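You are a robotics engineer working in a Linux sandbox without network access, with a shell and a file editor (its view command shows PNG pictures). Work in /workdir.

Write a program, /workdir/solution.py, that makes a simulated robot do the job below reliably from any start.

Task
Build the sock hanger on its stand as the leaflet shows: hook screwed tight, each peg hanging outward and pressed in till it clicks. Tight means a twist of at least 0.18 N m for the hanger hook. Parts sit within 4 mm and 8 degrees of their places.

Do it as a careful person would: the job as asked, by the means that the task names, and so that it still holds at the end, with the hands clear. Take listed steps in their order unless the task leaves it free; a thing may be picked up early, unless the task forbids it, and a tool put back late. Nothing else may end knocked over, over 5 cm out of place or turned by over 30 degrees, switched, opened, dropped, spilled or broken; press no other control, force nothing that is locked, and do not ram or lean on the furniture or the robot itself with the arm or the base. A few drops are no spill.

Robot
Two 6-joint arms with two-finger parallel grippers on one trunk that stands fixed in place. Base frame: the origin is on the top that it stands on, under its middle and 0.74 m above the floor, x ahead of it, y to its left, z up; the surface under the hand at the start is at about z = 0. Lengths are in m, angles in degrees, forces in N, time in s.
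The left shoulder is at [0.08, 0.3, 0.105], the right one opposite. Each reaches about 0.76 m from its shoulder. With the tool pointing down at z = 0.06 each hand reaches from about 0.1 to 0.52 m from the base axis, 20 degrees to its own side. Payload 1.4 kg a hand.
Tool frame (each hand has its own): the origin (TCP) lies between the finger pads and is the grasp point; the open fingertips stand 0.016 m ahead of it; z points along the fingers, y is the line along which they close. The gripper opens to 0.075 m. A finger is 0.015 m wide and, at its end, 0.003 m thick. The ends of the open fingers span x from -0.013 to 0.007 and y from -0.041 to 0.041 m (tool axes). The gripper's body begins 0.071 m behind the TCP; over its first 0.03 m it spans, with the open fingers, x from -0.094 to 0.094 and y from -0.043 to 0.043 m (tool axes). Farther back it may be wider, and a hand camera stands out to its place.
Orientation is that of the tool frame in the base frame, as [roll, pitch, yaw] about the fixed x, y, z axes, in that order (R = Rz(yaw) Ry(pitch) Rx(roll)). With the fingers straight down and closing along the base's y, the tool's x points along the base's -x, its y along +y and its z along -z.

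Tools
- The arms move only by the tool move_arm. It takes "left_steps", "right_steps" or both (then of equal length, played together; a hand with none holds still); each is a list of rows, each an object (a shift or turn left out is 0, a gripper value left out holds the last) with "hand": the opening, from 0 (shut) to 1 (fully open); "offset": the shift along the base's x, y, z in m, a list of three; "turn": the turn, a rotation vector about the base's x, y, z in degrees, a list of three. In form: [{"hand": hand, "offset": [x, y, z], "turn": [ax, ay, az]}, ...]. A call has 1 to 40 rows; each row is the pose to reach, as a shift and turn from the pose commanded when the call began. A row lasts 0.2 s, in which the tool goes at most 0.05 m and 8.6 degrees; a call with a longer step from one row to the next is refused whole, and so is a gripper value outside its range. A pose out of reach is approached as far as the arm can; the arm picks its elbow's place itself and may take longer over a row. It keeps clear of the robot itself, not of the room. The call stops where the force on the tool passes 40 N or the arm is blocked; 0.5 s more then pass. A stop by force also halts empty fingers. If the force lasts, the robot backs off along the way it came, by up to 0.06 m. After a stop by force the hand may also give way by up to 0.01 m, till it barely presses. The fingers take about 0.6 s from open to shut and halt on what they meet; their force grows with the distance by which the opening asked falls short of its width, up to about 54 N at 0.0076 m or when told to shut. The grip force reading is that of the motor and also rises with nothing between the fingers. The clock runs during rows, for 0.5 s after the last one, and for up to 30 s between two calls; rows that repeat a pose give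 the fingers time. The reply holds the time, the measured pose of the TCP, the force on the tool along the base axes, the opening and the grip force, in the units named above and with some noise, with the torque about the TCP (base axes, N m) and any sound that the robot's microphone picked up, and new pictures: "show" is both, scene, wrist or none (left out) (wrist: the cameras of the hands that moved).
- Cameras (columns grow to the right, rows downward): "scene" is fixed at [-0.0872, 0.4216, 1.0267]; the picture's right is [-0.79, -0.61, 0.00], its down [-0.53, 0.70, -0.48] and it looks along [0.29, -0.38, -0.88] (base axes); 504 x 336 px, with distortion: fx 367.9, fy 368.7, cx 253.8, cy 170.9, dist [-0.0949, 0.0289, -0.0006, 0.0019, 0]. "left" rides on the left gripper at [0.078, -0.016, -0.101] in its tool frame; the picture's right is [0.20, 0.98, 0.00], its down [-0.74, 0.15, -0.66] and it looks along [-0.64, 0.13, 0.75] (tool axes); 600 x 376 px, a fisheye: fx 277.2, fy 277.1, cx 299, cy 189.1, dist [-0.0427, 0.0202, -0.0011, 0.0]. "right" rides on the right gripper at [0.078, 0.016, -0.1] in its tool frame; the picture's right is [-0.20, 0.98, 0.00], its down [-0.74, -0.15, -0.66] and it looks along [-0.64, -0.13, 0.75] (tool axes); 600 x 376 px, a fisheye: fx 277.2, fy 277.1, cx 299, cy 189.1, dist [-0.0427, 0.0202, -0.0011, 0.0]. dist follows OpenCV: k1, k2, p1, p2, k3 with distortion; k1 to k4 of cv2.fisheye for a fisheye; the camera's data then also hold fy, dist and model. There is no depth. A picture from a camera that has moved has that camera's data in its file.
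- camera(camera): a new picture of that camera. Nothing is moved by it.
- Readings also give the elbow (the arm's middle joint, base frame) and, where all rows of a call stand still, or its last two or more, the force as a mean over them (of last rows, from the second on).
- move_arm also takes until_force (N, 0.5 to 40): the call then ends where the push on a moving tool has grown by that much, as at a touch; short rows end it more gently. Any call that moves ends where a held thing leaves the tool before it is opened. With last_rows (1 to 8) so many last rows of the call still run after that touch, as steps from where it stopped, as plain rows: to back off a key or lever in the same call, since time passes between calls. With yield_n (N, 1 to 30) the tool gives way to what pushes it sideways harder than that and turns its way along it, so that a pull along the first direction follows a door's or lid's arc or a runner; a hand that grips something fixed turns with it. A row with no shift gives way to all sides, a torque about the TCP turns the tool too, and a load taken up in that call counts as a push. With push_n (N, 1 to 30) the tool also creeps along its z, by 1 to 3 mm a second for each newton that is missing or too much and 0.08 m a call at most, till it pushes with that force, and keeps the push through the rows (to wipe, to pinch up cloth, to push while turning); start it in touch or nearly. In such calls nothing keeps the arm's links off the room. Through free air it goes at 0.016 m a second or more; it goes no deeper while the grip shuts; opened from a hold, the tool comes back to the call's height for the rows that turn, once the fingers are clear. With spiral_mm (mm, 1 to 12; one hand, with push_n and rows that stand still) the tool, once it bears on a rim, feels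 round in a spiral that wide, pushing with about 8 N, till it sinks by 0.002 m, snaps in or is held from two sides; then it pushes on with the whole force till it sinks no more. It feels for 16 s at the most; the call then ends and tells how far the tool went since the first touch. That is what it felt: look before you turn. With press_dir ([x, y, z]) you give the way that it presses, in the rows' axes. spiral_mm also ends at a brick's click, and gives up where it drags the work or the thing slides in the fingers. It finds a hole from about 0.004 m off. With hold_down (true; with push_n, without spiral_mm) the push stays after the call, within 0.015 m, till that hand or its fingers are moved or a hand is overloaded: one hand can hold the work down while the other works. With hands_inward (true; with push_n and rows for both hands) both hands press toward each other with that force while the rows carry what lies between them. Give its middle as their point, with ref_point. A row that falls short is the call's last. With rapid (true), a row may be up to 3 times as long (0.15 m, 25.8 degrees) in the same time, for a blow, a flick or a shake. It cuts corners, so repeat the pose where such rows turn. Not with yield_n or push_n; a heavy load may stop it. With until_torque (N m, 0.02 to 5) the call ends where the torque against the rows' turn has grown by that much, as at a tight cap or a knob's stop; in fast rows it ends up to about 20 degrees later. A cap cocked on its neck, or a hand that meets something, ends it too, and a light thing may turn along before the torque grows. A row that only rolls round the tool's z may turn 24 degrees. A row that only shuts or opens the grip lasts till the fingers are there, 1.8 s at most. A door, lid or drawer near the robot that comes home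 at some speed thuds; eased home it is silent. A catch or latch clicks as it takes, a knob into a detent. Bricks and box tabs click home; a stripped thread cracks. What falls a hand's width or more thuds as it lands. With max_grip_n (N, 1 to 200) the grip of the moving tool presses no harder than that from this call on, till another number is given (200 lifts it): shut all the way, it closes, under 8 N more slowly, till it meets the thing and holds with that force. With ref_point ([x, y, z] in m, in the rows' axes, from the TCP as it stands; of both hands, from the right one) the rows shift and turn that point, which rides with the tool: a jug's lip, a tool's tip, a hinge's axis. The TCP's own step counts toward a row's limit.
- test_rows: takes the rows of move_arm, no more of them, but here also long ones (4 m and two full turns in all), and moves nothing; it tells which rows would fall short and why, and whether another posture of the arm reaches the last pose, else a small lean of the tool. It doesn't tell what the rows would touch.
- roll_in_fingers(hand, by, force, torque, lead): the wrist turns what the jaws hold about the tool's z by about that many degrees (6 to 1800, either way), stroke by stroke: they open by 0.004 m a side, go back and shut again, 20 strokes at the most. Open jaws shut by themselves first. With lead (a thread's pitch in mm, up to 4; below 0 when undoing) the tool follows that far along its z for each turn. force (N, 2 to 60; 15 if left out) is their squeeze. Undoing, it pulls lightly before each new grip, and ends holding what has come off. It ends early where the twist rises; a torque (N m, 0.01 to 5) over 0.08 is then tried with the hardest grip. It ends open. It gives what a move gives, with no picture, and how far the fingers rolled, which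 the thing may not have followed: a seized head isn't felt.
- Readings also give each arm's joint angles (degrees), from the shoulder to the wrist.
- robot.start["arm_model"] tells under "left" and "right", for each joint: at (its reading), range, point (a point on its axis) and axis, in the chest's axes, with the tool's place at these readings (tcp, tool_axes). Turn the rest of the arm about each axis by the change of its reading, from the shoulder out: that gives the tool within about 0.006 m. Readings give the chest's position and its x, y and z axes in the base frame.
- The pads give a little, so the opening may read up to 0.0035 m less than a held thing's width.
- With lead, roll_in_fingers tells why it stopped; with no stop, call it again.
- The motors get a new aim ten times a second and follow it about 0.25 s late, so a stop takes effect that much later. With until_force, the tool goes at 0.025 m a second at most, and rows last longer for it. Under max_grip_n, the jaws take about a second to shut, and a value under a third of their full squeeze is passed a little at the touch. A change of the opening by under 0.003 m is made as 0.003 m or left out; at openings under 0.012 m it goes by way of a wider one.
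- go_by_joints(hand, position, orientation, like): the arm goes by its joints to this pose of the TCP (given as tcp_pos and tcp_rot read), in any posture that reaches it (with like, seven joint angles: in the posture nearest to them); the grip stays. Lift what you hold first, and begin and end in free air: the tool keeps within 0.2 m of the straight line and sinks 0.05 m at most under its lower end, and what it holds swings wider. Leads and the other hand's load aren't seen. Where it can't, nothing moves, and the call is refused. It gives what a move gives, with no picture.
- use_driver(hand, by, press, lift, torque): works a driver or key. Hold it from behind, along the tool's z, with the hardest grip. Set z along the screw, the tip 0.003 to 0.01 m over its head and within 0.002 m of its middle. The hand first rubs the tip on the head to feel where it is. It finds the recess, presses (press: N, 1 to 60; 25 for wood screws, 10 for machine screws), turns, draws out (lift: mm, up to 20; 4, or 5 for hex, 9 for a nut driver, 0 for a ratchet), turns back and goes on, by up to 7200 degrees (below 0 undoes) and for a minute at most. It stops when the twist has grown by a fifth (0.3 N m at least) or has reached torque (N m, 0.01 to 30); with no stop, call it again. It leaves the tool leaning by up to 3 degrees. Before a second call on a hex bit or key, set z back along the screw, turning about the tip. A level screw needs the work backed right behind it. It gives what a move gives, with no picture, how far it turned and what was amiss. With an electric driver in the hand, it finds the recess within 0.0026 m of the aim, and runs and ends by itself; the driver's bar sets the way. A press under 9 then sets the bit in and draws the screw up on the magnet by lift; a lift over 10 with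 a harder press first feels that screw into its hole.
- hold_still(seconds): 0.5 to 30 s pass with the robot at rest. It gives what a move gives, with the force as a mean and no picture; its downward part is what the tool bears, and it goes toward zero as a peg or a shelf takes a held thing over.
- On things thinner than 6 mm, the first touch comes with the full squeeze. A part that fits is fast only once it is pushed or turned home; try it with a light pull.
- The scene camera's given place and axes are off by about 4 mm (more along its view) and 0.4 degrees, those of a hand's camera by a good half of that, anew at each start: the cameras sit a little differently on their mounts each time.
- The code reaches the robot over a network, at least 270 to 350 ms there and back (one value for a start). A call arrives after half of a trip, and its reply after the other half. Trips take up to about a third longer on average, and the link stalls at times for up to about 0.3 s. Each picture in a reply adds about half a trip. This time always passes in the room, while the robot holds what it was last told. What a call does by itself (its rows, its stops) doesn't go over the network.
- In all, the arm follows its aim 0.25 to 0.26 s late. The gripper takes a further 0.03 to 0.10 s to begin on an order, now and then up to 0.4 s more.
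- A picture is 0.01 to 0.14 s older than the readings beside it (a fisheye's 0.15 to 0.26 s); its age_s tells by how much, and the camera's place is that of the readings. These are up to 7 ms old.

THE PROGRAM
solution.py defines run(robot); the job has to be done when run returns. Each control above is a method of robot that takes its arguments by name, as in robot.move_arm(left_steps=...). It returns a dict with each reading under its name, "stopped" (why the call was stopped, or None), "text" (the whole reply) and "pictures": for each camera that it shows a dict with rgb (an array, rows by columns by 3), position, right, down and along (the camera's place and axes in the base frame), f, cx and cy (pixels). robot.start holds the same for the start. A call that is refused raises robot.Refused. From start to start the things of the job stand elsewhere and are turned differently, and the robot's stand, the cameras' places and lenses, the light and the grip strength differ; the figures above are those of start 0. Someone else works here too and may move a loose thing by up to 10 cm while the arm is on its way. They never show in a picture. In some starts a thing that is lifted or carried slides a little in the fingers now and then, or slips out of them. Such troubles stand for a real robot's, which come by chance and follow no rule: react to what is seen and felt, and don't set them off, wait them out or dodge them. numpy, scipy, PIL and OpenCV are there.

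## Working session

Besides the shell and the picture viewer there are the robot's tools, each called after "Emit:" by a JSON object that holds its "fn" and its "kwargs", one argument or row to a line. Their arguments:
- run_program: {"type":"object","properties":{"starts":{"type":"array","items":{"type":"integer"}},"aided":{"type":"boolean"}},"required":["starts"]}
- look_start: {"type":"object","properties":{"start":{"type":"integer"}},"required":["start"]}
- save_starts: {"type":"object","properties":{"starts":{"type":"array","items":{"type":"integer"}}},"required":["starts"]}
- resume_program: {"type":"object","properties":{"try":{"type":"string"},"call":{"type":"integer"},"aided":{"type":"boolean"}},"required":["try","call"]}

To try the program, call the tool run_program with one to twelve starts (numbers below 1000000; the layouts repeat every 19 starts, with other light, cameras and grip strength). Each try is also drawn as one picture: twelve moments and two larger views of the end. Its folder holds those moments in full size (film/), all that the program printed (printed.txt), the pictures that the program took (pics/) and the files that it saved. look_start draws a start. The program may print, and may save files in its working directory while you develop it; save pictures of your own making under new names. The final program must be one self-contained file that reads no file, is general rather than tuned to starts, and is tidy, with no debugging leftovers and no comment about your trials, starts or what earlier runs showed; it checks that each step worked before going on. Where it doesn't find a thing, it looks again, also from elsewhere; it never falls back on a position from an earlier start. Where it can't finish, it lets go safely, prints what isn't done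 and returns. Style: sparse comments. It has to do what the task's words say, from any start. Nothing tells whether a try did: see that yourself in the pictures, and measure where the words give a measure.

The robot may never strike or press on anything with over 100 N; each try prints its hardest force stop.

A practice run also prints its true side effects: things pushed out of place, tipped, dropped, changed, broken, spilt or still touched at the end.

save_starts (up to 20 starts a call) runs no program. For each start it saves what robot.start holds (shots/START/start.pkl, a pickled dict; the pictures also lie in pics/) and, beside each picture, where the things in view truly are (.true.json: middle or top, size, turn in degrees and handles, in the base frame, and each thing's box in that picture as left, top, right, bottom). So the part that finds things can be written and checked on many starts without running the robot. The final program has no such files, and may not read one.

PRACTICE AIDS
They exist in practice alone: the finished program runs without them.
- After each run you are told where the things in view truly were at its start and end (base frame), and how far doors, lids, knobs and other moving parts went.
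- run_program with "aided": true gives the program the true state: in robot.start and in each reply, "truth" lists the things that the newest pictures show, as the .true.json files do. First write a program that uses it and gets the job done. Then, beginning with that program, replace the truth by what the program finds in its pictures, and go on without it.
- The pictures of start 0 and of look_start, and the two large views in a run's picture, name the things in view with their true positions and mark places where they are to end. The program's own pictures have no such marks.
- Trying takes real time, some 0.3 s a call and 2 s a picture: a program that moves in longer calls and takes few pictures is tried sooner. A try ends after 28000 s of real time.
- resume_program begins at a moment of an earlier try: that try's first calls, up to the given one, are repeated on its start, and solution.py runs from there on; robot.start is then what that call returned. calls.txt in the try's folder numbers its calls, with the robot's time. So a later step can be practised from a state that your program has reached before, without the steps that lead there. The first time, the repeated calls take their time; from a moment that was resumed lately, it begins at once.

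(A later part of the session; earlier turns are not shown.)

View /workdir/v/a.png

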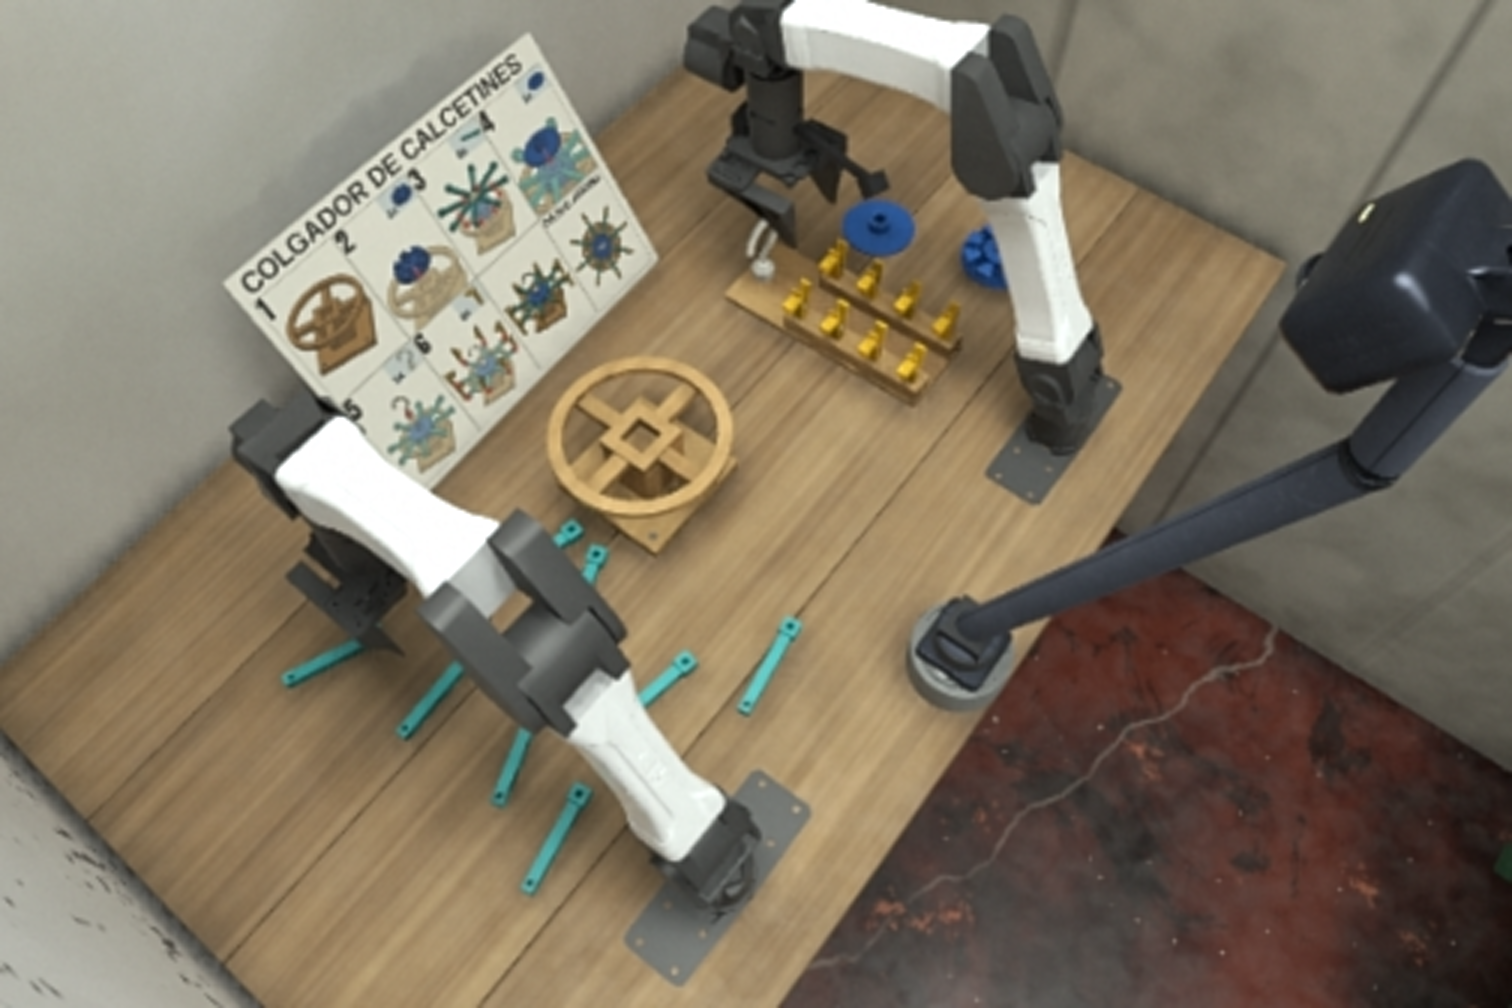

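View /workdir/v/b.png

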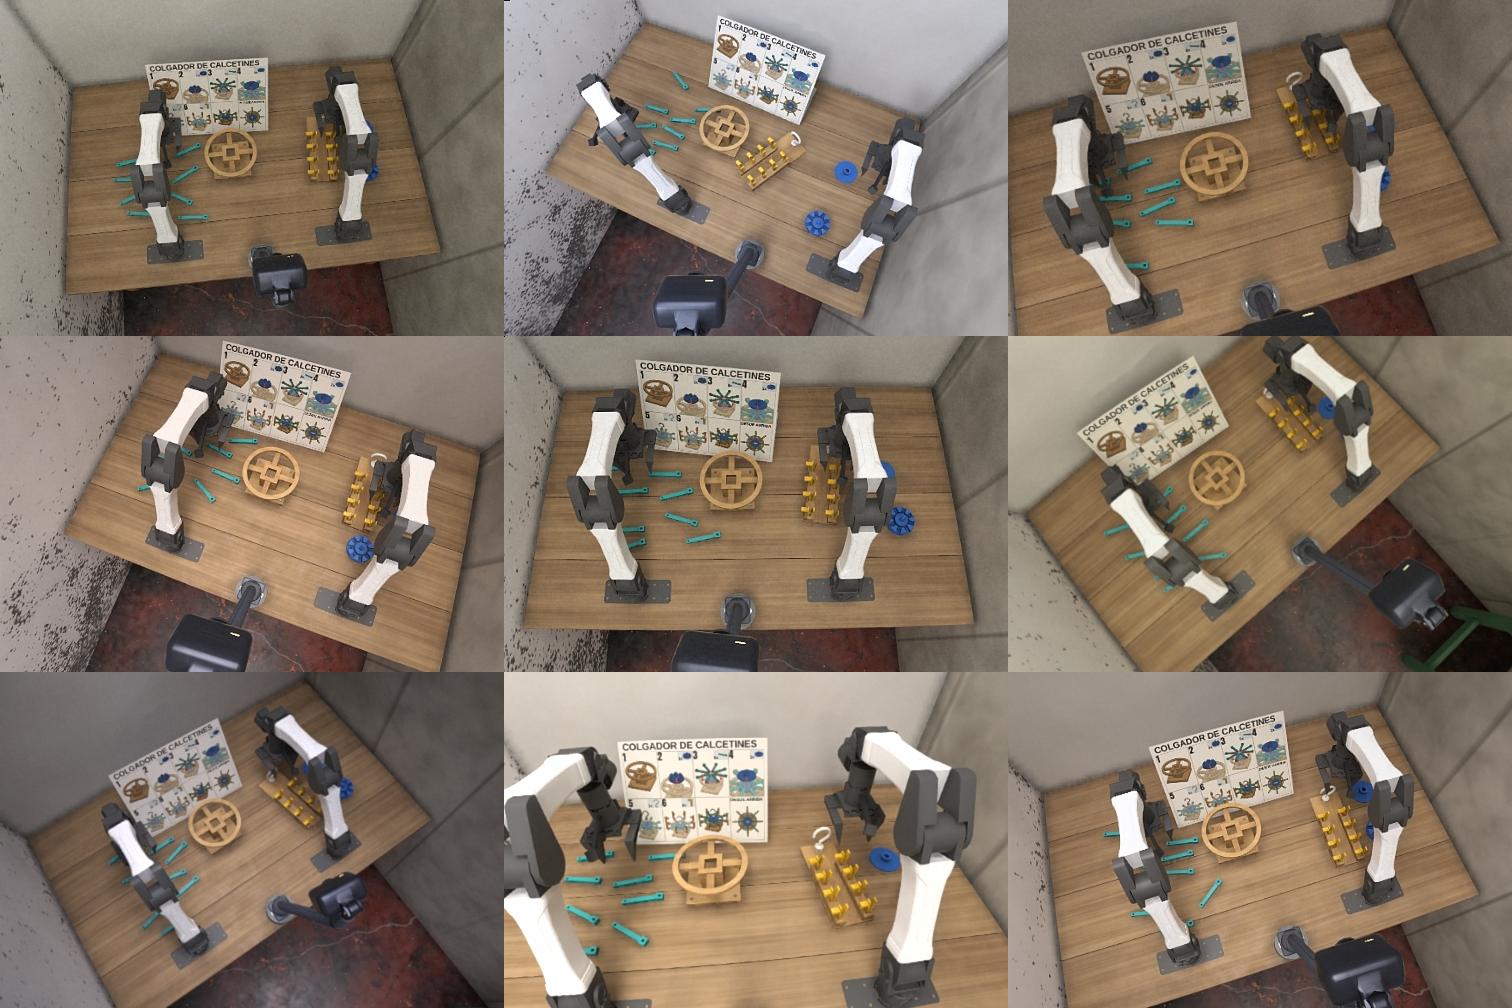

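View /workdir/v/c.png

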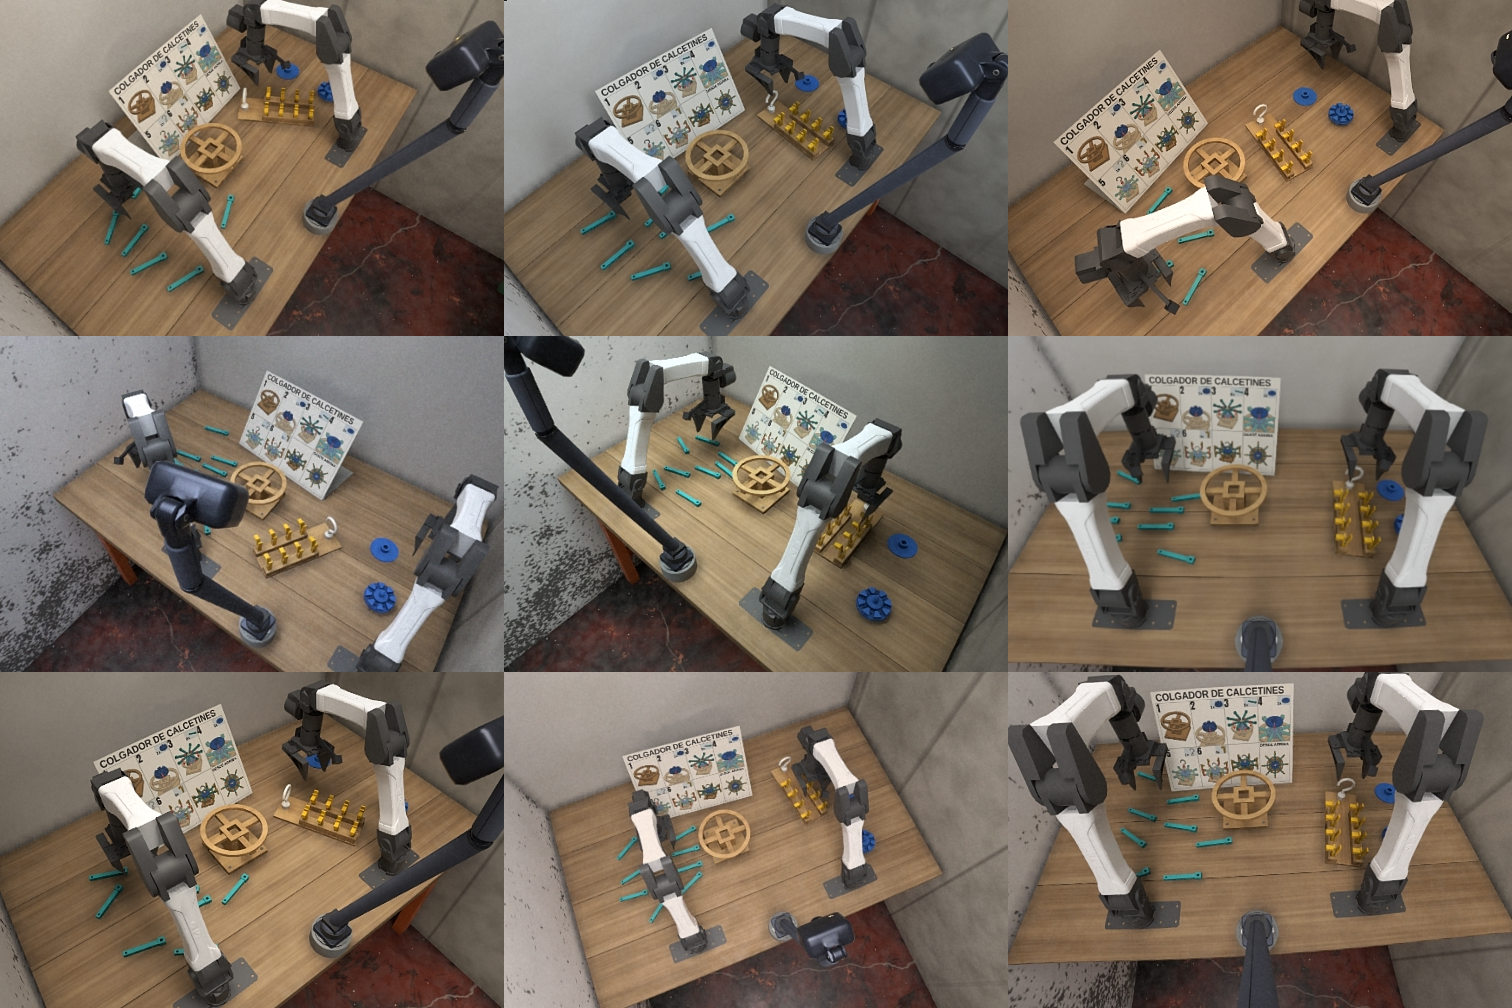

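```bash
cd /workdir; python3 -c "
import json,pickle
for i in range(19):
    T={}
    for c in ['scene','left','right']:
        for t in json.load(open(f'shots/{i}/pics/000_{c}.true.json'))['things']:
            T[(t['name'],tuple(t['centre']))]=t
    d=pickle.load(open(f'shots/{i}/start.pkl','rb'))
    print('==',i,d['left_tcp_pos'],d['right_tcp_pos'],d['arm_model']['left']['point'][0],d['arm_model']['right']['point'][0], d['chest position'], d['pictures']['scene']['position'], d['pictures']['left']['f'],d['pictures']['left']['rgb'].shape)
    for n in sorted(set(k[0] for k in T)):
        print('  ',n,[(t['centre'][0],t['centre'][1],t['yaw']) for k,t in T.items() if k[0]==n])
"; cat shots/0/pics/000_right.true.json
```

```text
== 0 [0.3962, 0.2974, 0.1141] [0.3978, -0.2972, 0.1209] [0.06, 0.3, -0.0409] [0.06, -0.3, -0.0409] [0.0002, -0.0002, 0.1051] [-0.0872  0.4216  1.0267] 277.2 (376, 600, 3)
   hanger arm [(0.144, 0.115, -81.0), (0.218, 0.207, -100.0), (0.342, 0.169, -70.0), (0.405, 0.166, -101.0), (0.198, 0.368, -78.0), (0.281, 0.329, -69.0), (0.385, 0.335, -87.0), (0.495, 0.372, -112.0)]
   hanger hook [(0.448, -0.275, -89.0)]
   hanger hub [(0.234, -0.458, -65.0)]
   hub cover [(0.383, -0.424, -115.0)]
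   sock peg [(0.218, -0.234, -89.0), (0.268, -0.233, -89.0), (0.318, -0.232, -89.0), (0.368, -0.231, -89.0), (0.219, -0.306, -89.0)]
== 1 [0.3993, 0.2976, 0.1101] [0.3984, -0.2965, 0.1205] [0.06, 0.3, -0.0409] [0.06, -0.3, -0.0409] [-0.0001, -0.0, 0.105] [-0.1935  0.061   1.4673] 277.2 (376, 600, 3)
   hanger arm [(0.176, 0.227, -95.0), (0.257, 0.275, -122.0), (0.341, 0.246, -62.0), (0.437, 0.232, -70.0), (0.209, 0.412, -98.0), (0.273, 0.442, -68.0), (0.343, 0.459, -96.0), (0.414, 0.449, -81.0)]
   hanger hook [(0.504, -0.288, -97.0)]
   hanger hub [(0.285, -0.426, -82.0)]
   hub cover [(0.456, -0.448, -103.0)]
   sock peg [(0.281, -0.216, -97.0), (0.33, -0.222, -97.0), (0.38, -0.228, -97.0), (0.43, -0.233, -97.0), (0.272, -0.288, -97.0)]
== 2 [0.1878, 0.6276, 0.1146] [0.3975, -0.2968, 0.1214] [0.06, 0.3, -0.0409] [0.06, -0.3, -0.0409] [0.0001, 0.0001, 0.1051] [-0.0416 -0.0603  1.1443] 277.2 (376, 600, 3)
   hanger arm [(0.249, 0.478, -82.0), (0.312, 0.477, -97.0), (0.373, 0.465, -73.0), (0.457, 0.392, -67.0), (0.204, 0.555, -93.0), (0.286, 0.604, -63.0), (0.378, 0.593, -85.0), (0.539, 0.566, -119.0)]
   hanger hook [(0.454, 0.009, -119.0)]
   hanger hub [(0.196, -0.18, -103.0)]
   hub cover [(0.429, -0.217, -60.0)]
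   sock peg [(0.275, 0.16, -119.0), (0.319, 0.136, -119.0), (0.363, 0.112, -119.0), (0.406, 0.088, -119.0), (0.24, 0.097, -119.0)]
== 3 [0.3975, 0.2968, 0.1129] [0.3977, -0.2967, 0.1194] [0.06, 0.3, -0.0409] [0.06, -0.3, -0.0409] [0.0001, -0.0001, 0.105] [-0.1019  0.0252  1.127 ] 277.2 (376, 600, 3)
   hanger arm [(0.271, 0.171, -106.0), (0.329, 0.208, -81.0), (0.385, 0.181, -90.0), (0.473, 0.25, -84.0), (0.187, 0.316, -105.0), (0.321, 0.341, -112.0), (0.39, 0.327, -104.0), (0.454, 0.381, -96.0)]
   hanger hook [(0.593, -0.284, -87.0)]
   hanger hub [(0.234, -0.413, -98.0)]
   hub cover [(0.404, -0.509, -126.0)]
   sock peg [(0.361, -0.25, -87.0), (0.411, -0.247, -87.0), (0.461, -0.245, -87.0), (0.511, -0.243, -87.0), (0.364, -0.322, -87.0)]
== 4 [0.396, 0.2964, 0.1134] [0.3977, -0.2974, 0.1204] [0.06, 0.3, -0.0409] [0.06, -0.3, -0.0409] [0.0001, 0.0, 0.1049] [-0.0447 -0.0379  1.1166] 277.2 (376, 600, 3)
   hanger arm [(0.269, 0.276, -119.0), (0.345, 0.225, -95.0), (0.496, 0.216, -72.0), (0.431, 0.286, -99.0), (0.222, 0.458, -55.0), (0.335, 0.443, -83.0), (0.391, 0.427, -102.0), (0.487, 0.406, -90.0)]
   hanger hook [(0.567, -0.26, -90.0)]
   hanger hub [(0.252, -0.29, -78.0)]
   hub cover [(0.412, -0.419, -106.0)]
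   sock peg [(0.336, -0.217, -90.0), (0.386, -0.216, -90.0), (0.436, -0.216, -90.0), (0.486, -0.216, -90.0), (0.337, -0.289, -90.0)]
== 5 [0.3981, 0.2968, 0.1216] [0.3976, -0.2976, 0.124] [0.06, 0.3, -0.0409] [0.06, -0.3, -0.0409] [0.0002, 0.0001, 0.1051] [-0.093  -0.0577  1.1647] 277.2 (376, 600, 3)
   hanger arm [(0.22, 0.108, -78.0), (0.28, 0.178, -107.0), (0.363, 0.199, -75.0), (0.434, 0.24, -91.0), (0.248, 0.345, -87.0), (0.196, 0.337, -73.0), (0.376, 0.345, -87.0), (0.458, 0.419, -87.0)]
   hanger hook [(0.509, -0.286, -98.0)]
   hanger hub [(0.264, -0.498, -110.0)]
   hub cover [(0.433, -0.463, -109.0)]
   sock peg [(0.288, -0.207, -98.0), (0.337, -0.214, -98.0), (0.387, -0.221, -98.0), (0.436, -0.229, -98.0), (0.277, -0.278, -98.0)]
== 6 [0.3977, 0.2971, 0.1135] [0.3979, -0.2967, 0.1207] [0.06, 0.3, -0.0409] [0.06, -0.3, -0.0409] [-0.0001, -0.0, 0.105] [0.0639 0.1393 1.2123] 277.2 (376, 600, 3)
   hanger arm [(0.199, 0.26, -122.0), (0.304, 0.242, -90.0), (0.392, 0.269, -87.0), (0.471, 0.263, -80.0), (0.205, 0.405, -103.0), (0.27, 0.405, -87.0), (0.368, 0.443, -118.0), (0.49, 0.45, -112.0)]
   hanger hook [(0.514, -0.283, -92.0)]
   hanger hub [(0.207, -0.42, -51.0)]
   hub cover [(0.335, -0.427, -101.0)]
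   sock peg [(0.286, -0.229, -92.0), (0.336, -0.231, -92.0), (0.386, -0.233, -92.0), (0.436, -0.234, -92.0), (0.283, -0.301, -92.0)]
== 7 [0.3941, 0.2967, 0.1128] [0.3978, -0.2974, 0.1194] [0.06, 0.3, -0.0409] [0.06, -0.3, -0.0409] [0.0001, 0.0, 0.105] [-0.1773  0.2349  1.468 ] 277.2 (376, 600, 3)
   hanger arm [(0.258, 0.227, -81.0), (0.32, 0.25, -99.0), (0.39, 0.192, -75.0), (0.445, 0.224, -89.0), (0.165, 0.336, -88.0), (0.231, 0.383, -76.0), (0.397, 0.358, -98.0), (0.505, 0.369, -78.0)]
   hanger hook [(0.435, -0.272, -80.0)]
   hanger hub [(0.249, -0.476, -64.0)]
   hub cover [(0.391, -0.45, -112.0)]
   sock peg [(0.201, -0.266, -80.0), (0.25, -0.258, -80.0), (0.3, -0.249, -80.0), (0.349, -0.241, -80.0), (0.213, -0.337, -80.0)]
== 8 [0.3945, 0.2972, 0.1142] [0.3977, -0.2971, 0.1207] [0.06, 0.3, -0.0409] [0.06, -0.3, -0.0409] [0.0, 0.0001, 0.1049] [-0.0801 -0.0071  0.6439] 277.2 (376, 600, 3)
   hanger arm [(0.243, 0.273, -121.0), (0.337, 0.256, -85.0), (0.396, 0.292, -82.0), (0.479, 0.209, -89.0), (0.205, 0.395, -91.0), (0.305, 0.409, -117.0), (0.498, 0.427, -83.0), (0.414, 0.439, -98.0)]
   hanger hook [(0.465, -0.238, -83.0)]
   hanger hub [(0.271, -0.454, -53.0)]
   hub cover [(0.412, -0.425, -79.0)]
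   sock peg [(0.231, -0.221, -83.0), (0.281, -0.215, -83.0), (0.33, -0.209, -83.0), (0.38, -0.203, -83.0), (0.24, -0.293, -83.0)]
== 9 [0.3965, 0.2967, 0.114] [0.3974, -0.2976, 0.1208] [0.06, 0.3, -0.0409] [0.06, -0.3, -0.0409] [0.0, 0.0001, 0.1049] [-0.1043  0.1217  1.1607] 277.2 (376, 600, 3)
   hanger arm [(0.223, 0.191, -52.0), (0.324, 0.275, -105.0), (0.377, 0.263, -93.0), (0.422, 0.236, -100.0), (0.149, 0.318, -90.0), (0.221, 0.396, -102.0), (0.52, 0.439, -103.0), (0.397, 0.405, -123.0)]
   hanger hook [(0.425, -0.279, -92.0)]
   hanger hub [(0.258, -0.409, -113.0)]
   hub cover [(0.418, -0.422, -66.0)]
   sock peg [(0.197, -0.227, -92.0), (0.247, -0.228, -92.0), (0.297, -0.23, -92.0), (0.347, -0.231, -92.0), (0.195, -0.299, -92.0)]
== 10 [0.3977, 0.299, 0.1232] [0.3991, -0.2968, 0.1264] [0.06, 0.3, -0.0409] [0.06, -0.3, -0.0409] [0.0001, -0.0, 0.105] [-0.1049  0.4914  0.9931] 277.2 (376, 600, 3)
   hanger arm [(0.235, 0.137, -67.0), (0.33, 0.2, -97.0), (0.382, 0.194, -83.0), (0.511, 0.214, -79.0), (0.207, 0.363, -111.0), (0.317, 0.391, -115.0), (0.397, 0.363, -86.0), (0.483, 0.373, -62.0)]
   hanger hook [(0.431, -0.226, -61.0)]
   hanger hub [(0.217, -0.464, -88.0)]
   hub cover [(0.41, -0.484, -87.0)]
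   sock peg [(0.207, -0.297, -61.0), (0.251, -0.273, -61.0), (0.295, -0.249, -61.0), (0.339, -0.225, -61.0), (0.241, -0.36, -61.0)]
== 11 [0.3979, 0.2969, 0.1238] [0.3991, -0.2973, 0.1259] [0.06, 0.3, -0.0409] [0.06, -0.3, -0.0409] [-0.0001, 0.0001, 0.105] [-0.1758  0.4885  1.0049] 277.2 (376, 600, 3)
   hanger arm [(0.25, 0.164, -108.0), (0.339, 0.244, -100.0), (0.406, 0.246, -90.0), (0.459, 0.178, -81.0), (0.176, 0.282, -118.0), (0.289, 0.382, -120.0), (0.395, 0.411, -93.0), (0.518, 0.386, -104.0)]
   hanger hook [(0.417, -0.286, -97.0)]
   hanger hub [(0.178, -0.422, -99.0)]
   hub cover [(0.408, -0.488, -95.0)]
   sock peg [(0.194, -0.213, -97.0), (0.244, -0.219, -97.0), (0.293, -0.225, -97.0), (0.343, -0.231, -97.0), (0.186, -0.285, -97.0)]
== 12 [0.1873, 0.627, 0.1132] [0.3981, -0.297, 0.1207] [0.06, 0.3, -0.0409] [0.06, -0.3, -0.0409] [-0.0001, -0.0, 0.1049] [-0.1395  0.5892  1.0103] 277.2 (376, 600, 3)
   hanger arm [(0.268, 0.451, -120.0), (0.337, 0.438, -97.0), (0.385, 0.468, -91.0), (0.439, 0.458, -77.0), (0.16, 0.547, -71.0), (0.266, 0.601, -100.0), (0.374, 0.621, -69.0), (0.442, 0.617, -100.0)]
   hanger hook [(0.437, 0.015, -104.0)]
   hanger hub [(0.255, -0.209, -110.0)]
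   hub cover [(0.411, -0.194, -115.0)]
   sock peg [(0.224, 0.113, -104.0), (0.273, 0.101, -104.0), (0.322, 0.089, -104.0), (0.37, 0.078, -104.0), (0.208, 0.043, -104.0)]
== 13 [0.1868, 0.6278, 0.1053] [0.3986, -0.2972, 0.1185] [0.06, 0.3, -0.0409] [0.06, -0.3, -0.0409] [0.0001, 0.0001, 0.105] [-0.2849 -0.1947  0.9712] 277.2 (376, 600, 3)
   hanger arm [(0.192, 0.353, -128.0), (0.334, 0.488, -109.0), (0.393, 0.481, -85.0), (0.452, 0.481, -79.0), (0.255, 0.613, -63.0), (0.339, 0.636, -99.0), (0.393, 0.613, -81.0), (0.573, 0.62, -78.0)]
   hanger hook [(0.38, -0.009, -120.0)]
   hanger hub [(0.274, -0.234, -92.0)]
   hub cover [(0.445, -0.179, -114.0)]
   sock peg [(0.204, 0.146, -120.0), (0.247, 0.12, -120.0), (0.29, 0.095, -120.0), (0.334, 0.07, -120.0), (0.168, 0.083, -120.0)]
== 14 [0.3971, 0.297, 0.1139] [0.3977, -0.297, 0.1208] [0.06, 0.3, -0.0409] [0.06, -0.3, -0.0409] [0.0001, -0.0001, 0.1051] [-0.2806 -0.5386  0.854 ] 277.2 (376, 600, 3)
   hanger arm [(0.198, 0.186, -86.0), (0.331, 0.232, -79.0), (0.381, 0.191, -97.0), (0.431, 0.224, -94.0), (0.189, 0.334, -110.0), (0.26, 0.317, -73.0), (0.377, 0.421, -111.0), (0.46, 0.369, -77.0)]
   hanger hook [(0.543, -0.295, -89.0)]
   hanger hub [(0.247, -0.477, -74.0)]
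   hub cover [(0.489, -0.449, -98.0)]
   sock peg [(0.312, -0.254, -89.0), (0.362, -0.253, -89.0), (0.412, -0.252, -89.0), (0.462, -0.251, -89.0), (0.313, -0.326, -89.0)]
== 15 [0.397, 0.2972, 0.1127] [0.3978, -0.2969, 0.1196] [0.06, 0.3, -0.0409] [0.06, -0.3, -0.0409] [-0.0001, -0.0001, 0.1049] [-8.560e-02 -3.000e-04  6.355e-01] 277.2 (376, 600, 3)
   hanger arm [(0.21, 0.223, -105.0), (0.303, 0.301, -90.0), (0.362, 0.281, -90.0), (0.413, 0.22, -80.0), (0.246, 0.444, -67.0), (0.329, 0.474, -97.0), (0.383, 0.456, -95.0), (0.502, 0.445, -117.0)]
   hanger hook [(0.455, -0.295, -98.0)]
   hanger hub [(0.29, -0.438, -113.0)]
   hub cover [(0.446, -0.436, -108.0)]
   sock peg [(0.234, -0.217, -98.0), (0.283, -0.224, -98.0), (0.333, -0.232, -98.0), (0.382, -0.239, -98.0), (0.224, -0.289, -98.0)]
== 16 [0.3989, 0.2972, 0.119] [0.3971, -0.2968, 0.1219] [0.06, 0.3, -0.0409] [0.06, -0.3, -0.0409] [0.0001, -0.0001, 0.105] [-0.2463  0.4294  0.9311] 277.2 (376, 600, 3)
   hanger arm [(0.259, 0.104, -72.0), (0.279, 0.227, -94.0), (0.348, 0.226, -127.0), (0.444, 0.197, -57.0), (0.171, 0.284, -121.0), (0.254, 0.383, -105.0), (0.51, 0.363, -112.0), (0.427, 0.398, -60.0)]
   hanger hook [(0.417, -0.205, -63.0)]
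   hanger hub [(0.207, -0.482, -114.0)]
   hub cover [(0.533, -0.456, -106.0)]
   sock peg [(0.191, -0.268, -63.0), (0.235, -0.245, -63.0), (0.28, -0.223, -63.0), (0.325, -0.2, -63.0), (0.223, -0.332, -63.0)]
== 17 [0.3976, 0.2973, 0.1055] [0.3984, -0.2971, 0.1185] [0.06, 0.3, -0.0409] [0.06, -0.3, -0.0409] [-0.0001, -0.0001, 0.1048] [-0.1701  0.1596  1.4982] 277.2 (376, 600, 3)
   hanger arm [(0.275, 0.249, -65.0), (0.335, 0.238, -93.0), (0.4, 0.227, -95.0), (0.467, 0.213, -79.0), (0.228, 0.391, -52.0), (0.309, 0.461, -95.0), (0.385, 0.439, -77.0), (0.496, 0.432, -58.0)]
   hanger hook [(0.578, -0.258, -83.0)]
   hanger hub [(0.177, -0.409, -101.0)]
   hub cover [(0.336, -0.44, -66.0)]
   sock peg [(0.345, -0.24, -83.0), (0.394, -0.234, -83.0), (0.444, -0.228, -83.0), (0.494, -0.222, -83.0), (0.353, -0.312, -83.0)]
== 18 [0.3969, 0.2972, 0.1263] [0.3992, -0.2973, 0.1261] [0.06, 0.3, -0.0409] [0.06, -0.3, -0.0409] [0.0002, -0.0001, 0.105] [-0.0939 -0.0042  0.6265] 277.2 (376, 600, 3)
   hanger arm [(0.161, 0.2, -89.0), (0.264, 0.116, -85.0), (0.327, 0.224, -103.0), (0.435, 0.227, -84.0), (0.163, 0.348, -65.0), (0.298, 0.371, -126.0), (0.385, 0.358, -115.0), (0.552, 0.365, -117.0)]
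   hanger hook [(0.414, -0.302, -101.0)]
   hanger hub [(0.244, -0.437, -116.0)]
   hub cover [(0.432, -0.478, -54.0)]
   sock peg [(0.197, -0.214, -101.0), (0.246, -0.223, -101.0), (0.295, -0.233, -101.0), (0.344, -0.242, -101.0), (0.183, -0.285, -101.0)]
{"time_s": 0.0, "things": [{"name": "hanger hub", "centre": [0.234, -0.458, 0.031], "size": [0.088, 0.088, 0.062], "yaw": -65.0, "tilt": 0, "foot_top_z": [0.0, 0.062], "box": [10, -98, 166, 62]}, {"name": "hub cover", "centre": [0.383, -0.424, 0.009], "size": [0.087, 0.087, 0.018], "yaw": -115.0, "tilt": 0, "foot_top_z": [0.0, 0.019], "box": [123, 47, 219, 147]}, {"name": "hanger arm", "centre": [0.144, 0.115, 0.008], "size": [0.107, 0.018, 0.015], "yaw": -81.0, "tilt": 0, "foot_top_z": [0.0, 0.015]}, {"name": "hanger arm", "centre": [0.218, 0.207, 0.008], "size": [0.107, 0.018, 0.015], "yaw": -100.0, "tilt": 0, "foot_top_z": [0.0, 0.015]}, {"name": "hanger arm", "centre": [0.342, 0.169, 0.008], "size": [0.107, 0.018, 0.015], "yaw": -70.0, "tilt": 0, "foot_top_z": [0.0, 0.015]}, {"name": "hanger arm", "centre": [0.405, 0.166, 0.008], "size": [0.107, 0.018, 0.015], "yaw": -101.0, "tilt": 0, "foot_top_z": [0.0, 0.015]}, {"name": "hanger arm", "centre": [0.198, 0.368, 0.008], "size": [0.107, 0.018, 0.015], "yaw": -78.0, "tilt": 0, "foot_top_z": [0.0, 0.015]}, {"name": "hanger arm", "centre": [0.281, 0.329, 0.008], "size": [0.107, 0.018, 0.015], "yaw": -69.0, "tilt": 0, "foot_top_z": [0.0, 0.015]}, {"name": "hanger arm", "centre": [0.385, 0.335, 0.008], "size": [0.107, 0.018, 0.015], "yaw": -87.0, "tilt": 0, "foot_top_z": [0.0, 0.015]}, {"name": "hanger arm", "centre": [0.495, 0.372, 0.008], "size": [0.107, 0.018, 0.015], "yaw": -112.0, "tilt": 0, "foot_top_z": [0.0, 0.015]}, {"name": "hanger hook", "centre": [0.448, -0.275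, 0.054], "size": [0.057, 0.025, 0.091], "yaw": -89.0, "tilt": 0, "foot_top_z": [0.008, 0.099], "box": [308, 128, 381, 214]}, {"name": "sock peg", "centre": [0.218, -0.234, 0.042], "size": [0.038, 0.012, 0.068], "yaw": -89.0, "tilt": 0, "foot_top_z": [0.008, 0.076]}, {"name": "sock peg", "centre": [0.268, -0.233, 0.042], "size": [0.038, 0.012, 0.068], "yaw": -89.0, "tilt": 0, "foot_top_z": [0.008, 0.076], "box": [340, -115, 447, -48]}, {"name": "sock peg", "centre": [0.318, -0.232, 0.042], "size": [0.038, 0.012, 0.068], "yaw": -89.0, "tilt": 0, "foot_top_z": [0.008, 0.076], "box": [357, -35, 443, 12]}, {"name": "sock peg", "centre": [0.368, -0.231, 0.042], "size": [0.038, 0.012, 0.068], "yaw": -89.0, "tilt": 0, "foot_top_z": [0.008, 0.076], "box": [368, 45, 442, 93]}, {"name": "sock peg", "centre": [0.219, -0.306, 0.042], "size": [0.038, 0.012, 0.068], "yaw": -89.0, "tilt": 0, "foot_top_z": [0.008, 0.076], "box": [223, -115, 247, -108]}]}
```

```bash
cd /workdir; cat > geo.py <<'EOF'
import numpy as np, cv2, json, pickle
from scipy.spatial.transform import Rotation as Rot
class Cam:
    def __init__(s,p):
        s.p=np.array(p['position'],float)
        R=np.array([p['right'],p['down'],p['along']],float).T
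        u,_,vt=np.linalg.svd(R); s.R=u@vt
        s.K=np.array([[p['f'],0,p['cx']],[0,p.get('fy',p['f']),p['cy']],[0,0,1.]])
        s.D=np.array(p['dist'],float); s.fish=p.get('model')=='fisheye'
        s.rgb=p.get('rgb')
    def proj(s,X):
        X=np.atleast_2d(X); c=(X-s.p)@s.R
        if s.fish:
            r=np.hypot(c[:,0],c[:,1])+1e-12; th=np.arctan2(r,c[:,2]); k=s.D
            td=th*(1+k[0]*th**2+k[1]*th**4+k[2]*th**6+k[3]*th**8)
            x=c[:,0]/r*td; y=c[:,1]/r*td
        else:
            a=c[:,0]/c[:,2]; b=c[:,1]/c[:,2]; r2=a*a+b*b; k1,k2,p1,p2,k3=s.D
            g=1+k1*r2+k2*r2**2+k3*r2**3
            x=a*g+2*p1*a*b+p2*(r2+2*a*a); y=b*g+p1*(r2+2*b*b)+2*p2*a*b
        return np.c_[x*s.K[0,0]+s.K[0,2],y*s.K[1,1]+s.K[1,2]]
    def ray(s,uv):
        uv=np.atleast_2d(np.array(uv,float))
        if s.fish:
            x=(uv[:,0]-s.K[0,2])/s.K[0,0]; y=(uv[:,1]-s.K[1,2])/s.K[1,1]; td=np.hypot(x,y)+1e-12; th=td.copy(); k=s.D
            for _ in range(8): th=td/(1+k[0]*th**2+k[1]*th**4+k[2]*th**6+k[3]*th**8)
            d=np.c_[x/td*np.sin(th),y/td*np.sin(th),np.cos(th)]
        else:
            n=cv2.undistortPoints(uv.reshape(-1,1,2),s.K,s.D).reshape(-1,2); d=np.c_[n,np.ones(len(n))]
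            d/=np.linalg.norm(d,axis=1)[:,None]
        return d@s.R.T
    def onz(s,uv,z):
        d=s.ray(uv); return s.p+d*((z-s.p[2])/d[:,2])[:,None]
def load(path):
    p=json.load(open(path[:-4]+'.json')); p['rgb']=cv2.imread(path)[:,:,::-1].copy(); return Cam(p)
def ortho(cam,z,x0,x1,y0,y1,res):
    xs=np.arange(x1,x0,-res); ys=np.arange(y1,y0,-res)
    X,Y=np.meshgrid(xs,ys,indexing='ij')
    uv=cam.proj(np.c_[X.ravel(),Y.ravel(),np.full(X.size,z)]).astype(np.float32)
    return cv2.remap(cam.rgb,uv[:,0].reshape(X.shape),uv[:,1].reshape(X.shape),cv2.INTER_CUBIC)
EOF
python3 -c "
from geo import *
ims=[]
for i in range(19):
    c=load(f'shots/{i}/pics/000_scene.png')
    im=ortho(c,0.0,0.0,0.85,-0.65,0.75,0.0035)[:,:,::-1].copy()
    for x in np.arange(0,0.85,0.1):
        for y in np.arange(-0.6,0.75,0.1):
            cv2.circle(im,(int((0.75-y)/0.0035),int((0.85-x)/0.0035)),1,(0,0,255) if abs(y)<1e-6 or abs(x-0.4)<1e-6 else (255,255,255),-1)
    cv2.putText(im,str(i),(5,20),0,0.7,(0,255,255),2)
    ims.append(im)
ims.append(ims[0]*0)
cv2.imwrite('v/a.png',np.vstack([np.hstack(ims[r*4:r*4+4]) for r in range(5)]))
"
```

```text
(no output)
```

View /workdir/v/a.png

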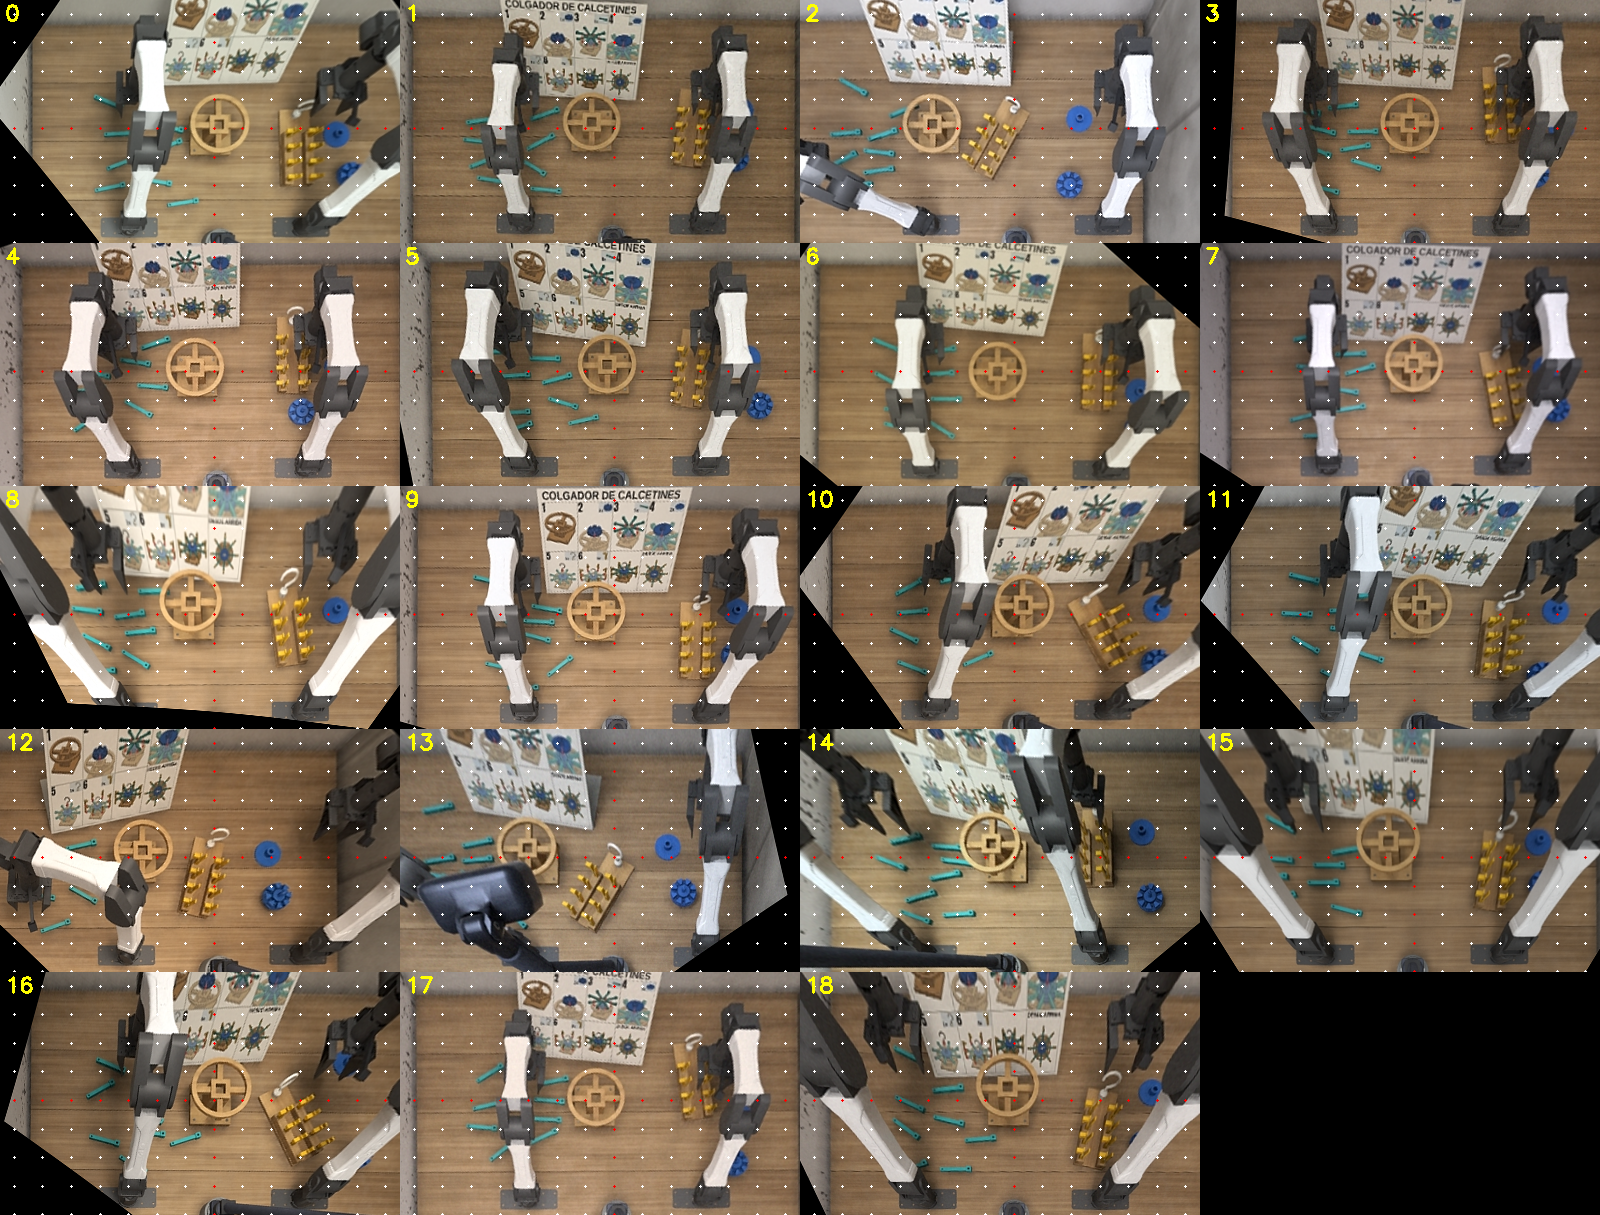

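```bash
cd /workdir; cat > kin.py <<'EOF'
import numpy as np, pickle
from scipy.spatial.transform import Rotation as Rot
from scipy.optimize import least_squares
def rv(a): return Rot.from_rotvec(a).as_matrix()
def rpy(a): return Rot.from_euler('xyz',a,degrees=True).as_matrix()
class Kin:
    def __init__(s,m,chest):
        k=[0,1,3,4,5,6]
        s.at=np.radians(np.array(m['at'])[k]); s.rng=np.radians(np.array(m['range'])[k])
        s.pt=np.array(m['point'])[k]+chest; ax=np.array(m['axis'])[k]; s.ax=ax/np.linalg.norm(ax,axis=1)[:,None]
        s.tcp=np.array(m['tcp'])+chest
        u,_,vt=np.linalg.svd(np.array(m['tool_axes']).T); s.R0=u@vt
    def fk(s,q,full=False):
        R=np.eye(3); t=np.zeros(3); P=[];A=[]
        for i in range(6):
            p=R@s.pt[i]+t; a=R@s.ax[i]; P.append(p);A.append(a)
            Q=rv(a*(q[i]-s.at[i])); R=Q@R; t=Q@(t-p)+p
        if full: return R@s.tcp+t,R@s.R0,np.array(P),np.array(A)
        return R@s.tcp+t,R@s.R0
    def ik(s,p,R,q0=None,margin=0.0):
        q=(s.at if q0 is None else q0).copy(); lo=s.rng[:,0]+margin; hi=s.rng[:,1]-margin
        for it in range(60):
            x,Q,P,A=s.fk(q,True)
            e=np.r_[p-x,0.2*Rot.from_matrix(R@Q.T).as_rotvec()]
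            if np.linalg.norm(e)<1e-5: break
            J=np.r_[np.cross(A,x-P).T,0.2*A.T]
            d=np.linalg.solve(J.T@J+1e-5*np.eye(6),J.T@e)
            d*=min(1,0.4/np.abs(d).max()); q=np.clip(q+d,lo,hi)
        return q,np.linalg.norm(e)
def get(i=0):
    d=pickle.load(open(f'/workdir/shots/{i}/start.pkl','rb'))
    return {h:Kin(d['arm_model'][h],np.array(d['chest position'])) for h in ('left','right')}
def tool(yaw,tilt,side=0):
    # yaw: heading of the camera-to-finger direction; tilt: fingers lean forward along it
    return rv([0,0,np.radians(yaw)])@rv([0,-np.radians(tilt),0])@rv([np.radians(side),0,0])@np.diag([-1.,1,-1])
EOF
python3 -c "
from kin import *
K=get()['right']
print(K.R0, K.fk(K.at))
for r in [0.2,0.25,0.3,0.35,0.4,0.45,0.5,0.55,0.6,0.65,0.7]:
    out=[]
    for yaw,tilt in [(0,0),(60,0),(90,0),(115,0),(0,10),(0,20),(0,30),(0,45),(0,60),(0,90)]:
        zs=[z for z in np.arange(0,0.4,0.01) if K.ik(np.array([0.06+r,-0.3,z]),tool(yaw,tilt))[1]<1e-3]
        out.append('%d/%d: %s'%(yaw,tilt,'%.2f-%.2f'%(zs[0],zs[-1]) if zs else '    -    '))
    print(r,' | '.join(out))
"
```

```text
[[-0.99957823  0.00159171 -0.02899707]
 [ 0.00150759  0.99999459  0.00292254]
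 [ 0.02900157  0.0028776  -0.99957522]] (array([ 0.3981, -0.2973,  0.1211]), array([[-0.99957823,  0.00159171, -0.02899707],
       [ 0.00150759,  0.99999459,  0.00292254],
       [ 0.02900157,  0.0028776 , -0.99957522]]))
0.2 0/0: 0.00-0.18 | 60/0: 0.00-0.17 | 90/0: 0.00-0.17 | 115/0: 0.00-0.16 | 0/10: 0.00-0.21 | 0/20: 0.00-0.25 | 0/30: 0.00-0.29 | 0/45: 0.00-0.36 | 0/60: 0.04-0.39 | 0/90: 0.22-0.39
0.25 0/0: 0.00-0.17 | 60/0: 0.00-0.18 | 90/0: 0.00-0.18 | 115/0: 0.00-0.17 | 0/10: 0.00-0.21 | 0/20: 0.00-0.26 | 0/30: 0.00-0.30 | 0/45: 0.00-0.37 | 0/60: 0.02-0.39 | 0/90: 0.15-0.39
0.3 0/0: 0.00-0.16 | 60/0: 0.00-0.17 | 90/0: 0.00-0.17 | 115/0: 0.00-0.18 | 0/10: 0.00-0.21 | 0/20: 0.00-0.26 | 0/30: 0.00-0.30 | 0/45: 0.00-0.37 | 0/60: 0.00-0.39 | 0/90: 0.14-0.39
0.35 0/0: 0.00-0.14 | 60/0: 0.00-0.15 | 90/0: 0.00-0.16 | 115/0: 0.00-0.17 | 0/10: 0.00-0.20 | 0/20: 0.00-0.25 | 0/30: 0.00-0.30 | 0/45: 0.00-0.37 | 0/60: 0.00-0.39 | 0/90: 0.09-0.39
0.4 0/0: 0.00-0.11 | 60/0: 0.00-0.12 | 90/0: 0.00-0.14 | 115/0: 0.00-0.15 | 0/10: 0.00-0.17 | 0/20: 0.00-0.23 | 0/30: 0.00-0.28 | 0/45: 0.00-0.35 | 0/60: 0.00-0.39 | 0/90: 0.08-0.39
0.45 0/0: 0.00-0.05 | 60/0: 0.00-0.08 | 90/0: 0.00-0.10 | 115/0: 0.00-0.12 | 0/10: 0.00-0.13 | 0/20: 0.00-0.19 | 0/30: 0.00-0.25 | 0/45: 0.00-0.33 | 0/60: 0.00-0.39 | 0/90: 0.06-0.39
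0.5 0/0:     -     | 60/0:     -     | 90/0: 0.00-0.03 | 115/0: 0.00-0.06 | 0/10: 0.00-0.04 | 0/20: 0.00-0.13 | 0/30: 0.00-0.20 | 0/45: 0.00-0.29 | 0/60: 0.00-0.37 | 0/90: 0.02-0.39
0.55 0/0:     -     | 60/0:     -     | 90/0:     -     | 115/0:     -     | 0/10:     -     | 0/20: 0.00-0.03 | 0/30: 0.00-0.13 | 0/45: 0.00-0.24 | 0/60: 0.00-0.33 | 0/90: 0.00-0.39
0.6 0/0:     -     | 60/0:     -     | 90/0:     -     | 115/0:     -     | 0/10:     -     | 0/20:     -     | 0/30: 0.00-0.01 | 0/45: 0.00-0.17 | 0/60: 0.00-0.28 | 0/90: 0.00-0.39
0.65 0/0:     -     | 60/0:     -     | 90/0:     -     | 115/0:     -     | 0/10:     -     | 0/20:     -     | 0/30:     -     | 0/45: 0.00-0.06 | 0/60: 0.00-0.21 | 0/90: 0.00-0.39
0.7 0/0:     -     | 60/0:     -     | 90/0:     -     | 115/0:     -     | 0/10:     -     | 0/20:     -     | 0/30:     -     | 0/45:     -     | 0/60: 0.00-0.10 | 0/90: 0.00-0.33
```

```bash
cd /workdir; cat > solution.py <<'EOF'
import numpy as np, pickle, os
from scipy.spatial.transform import Rotation as Rot
def rv(a): return Rot.from_rotvec(a).as_matrix()
def rpy(a): return Rot.from_euler('xyz',a,degrees=True).as_matrix()
def tool(yaw,tilt,side=0):
    return rv([0,0,np.radians(yaw)])@rv([0,-np.radians(tilt),0])@rv([np.radians(side),0,0])@np.diag([-1.,1,-1])
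def run(robot):
    S={'r':robot.start}
    print(os.getcwd(), os.listdir('.'), dir(robot))
    def go(h,p,R,show='wrist',hand=None):
        r=S['r']; d=np.array(p)-r[h+'_tcp_pos']; w=Rot.from_matrix(R@rpy(r[h+'_tcp_rot']).T).as_rotvec(degrees=True)
        n=int(max(np.linalg.norm(d)/0.03,np.linalg.norm(w)/7))+1
        rows=[dict(offset=list(d*(i+1)/n),turn=list(w*(i+1)/n)) for i in range(n)]
        if hand is not None:
            for x in rows: x['hand']=hand
        rows+=[rows[-1]]
        S['r']=r=robot.move_arm(**{h+'_steps':rows},show=show)
        print('GO',h,p); print(r['text'])
    go('left',[0.38,0.3,0.24],tool(0,45),'none')
    go('left',[0.50,0.12,0.24],tool(0,55))
    go('left',[0.53,0.10,0.30],tool(0,65))
    go('left',[0.53,-0.0,0.30],tool(0,65))
    go('left',[0.52,-0.1,0.30],tool(-10,65))
    go('left',[0.51,-0.1,0.21],tool(-10,50))
    go('left',[0.51,-0.0,0.21],tool(-5,50))
    go('left',[0.51,0.1,0.21],tool(0,50))
    go('left',[0.42,0.02,0.20],tool(-40,25))
    go('left',[0.40,0.0,0.17],tool(-40,20))
    go('left',[0.36,0.3,0.16],tool(0,10),'both')
    go('left',[0.40,0.335,0.05],tool(0,0))
    go('left',[0.40,0.335,0.13],tool(0,0),'none')
    go('right',[0.3,-0.42,0.14],tool(0,0))
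    go('right',[0.27,-0.45,0.10],tool(-30,0))
    go('right',[0.40,-0.42,0.06],tool(-20,0))
    go('right',[0.40,-0.42,0.14],tool(-20,10),'none')
    go('right',[0.30,-0.27,0.14],tool(0,0))
    go('right',[0.22,-0.27,0.12],tool(0,10))
    go('right',[0.44,-0.27,0.135],tool(0,20),'both')
EOF
```

```text
(no output)
```

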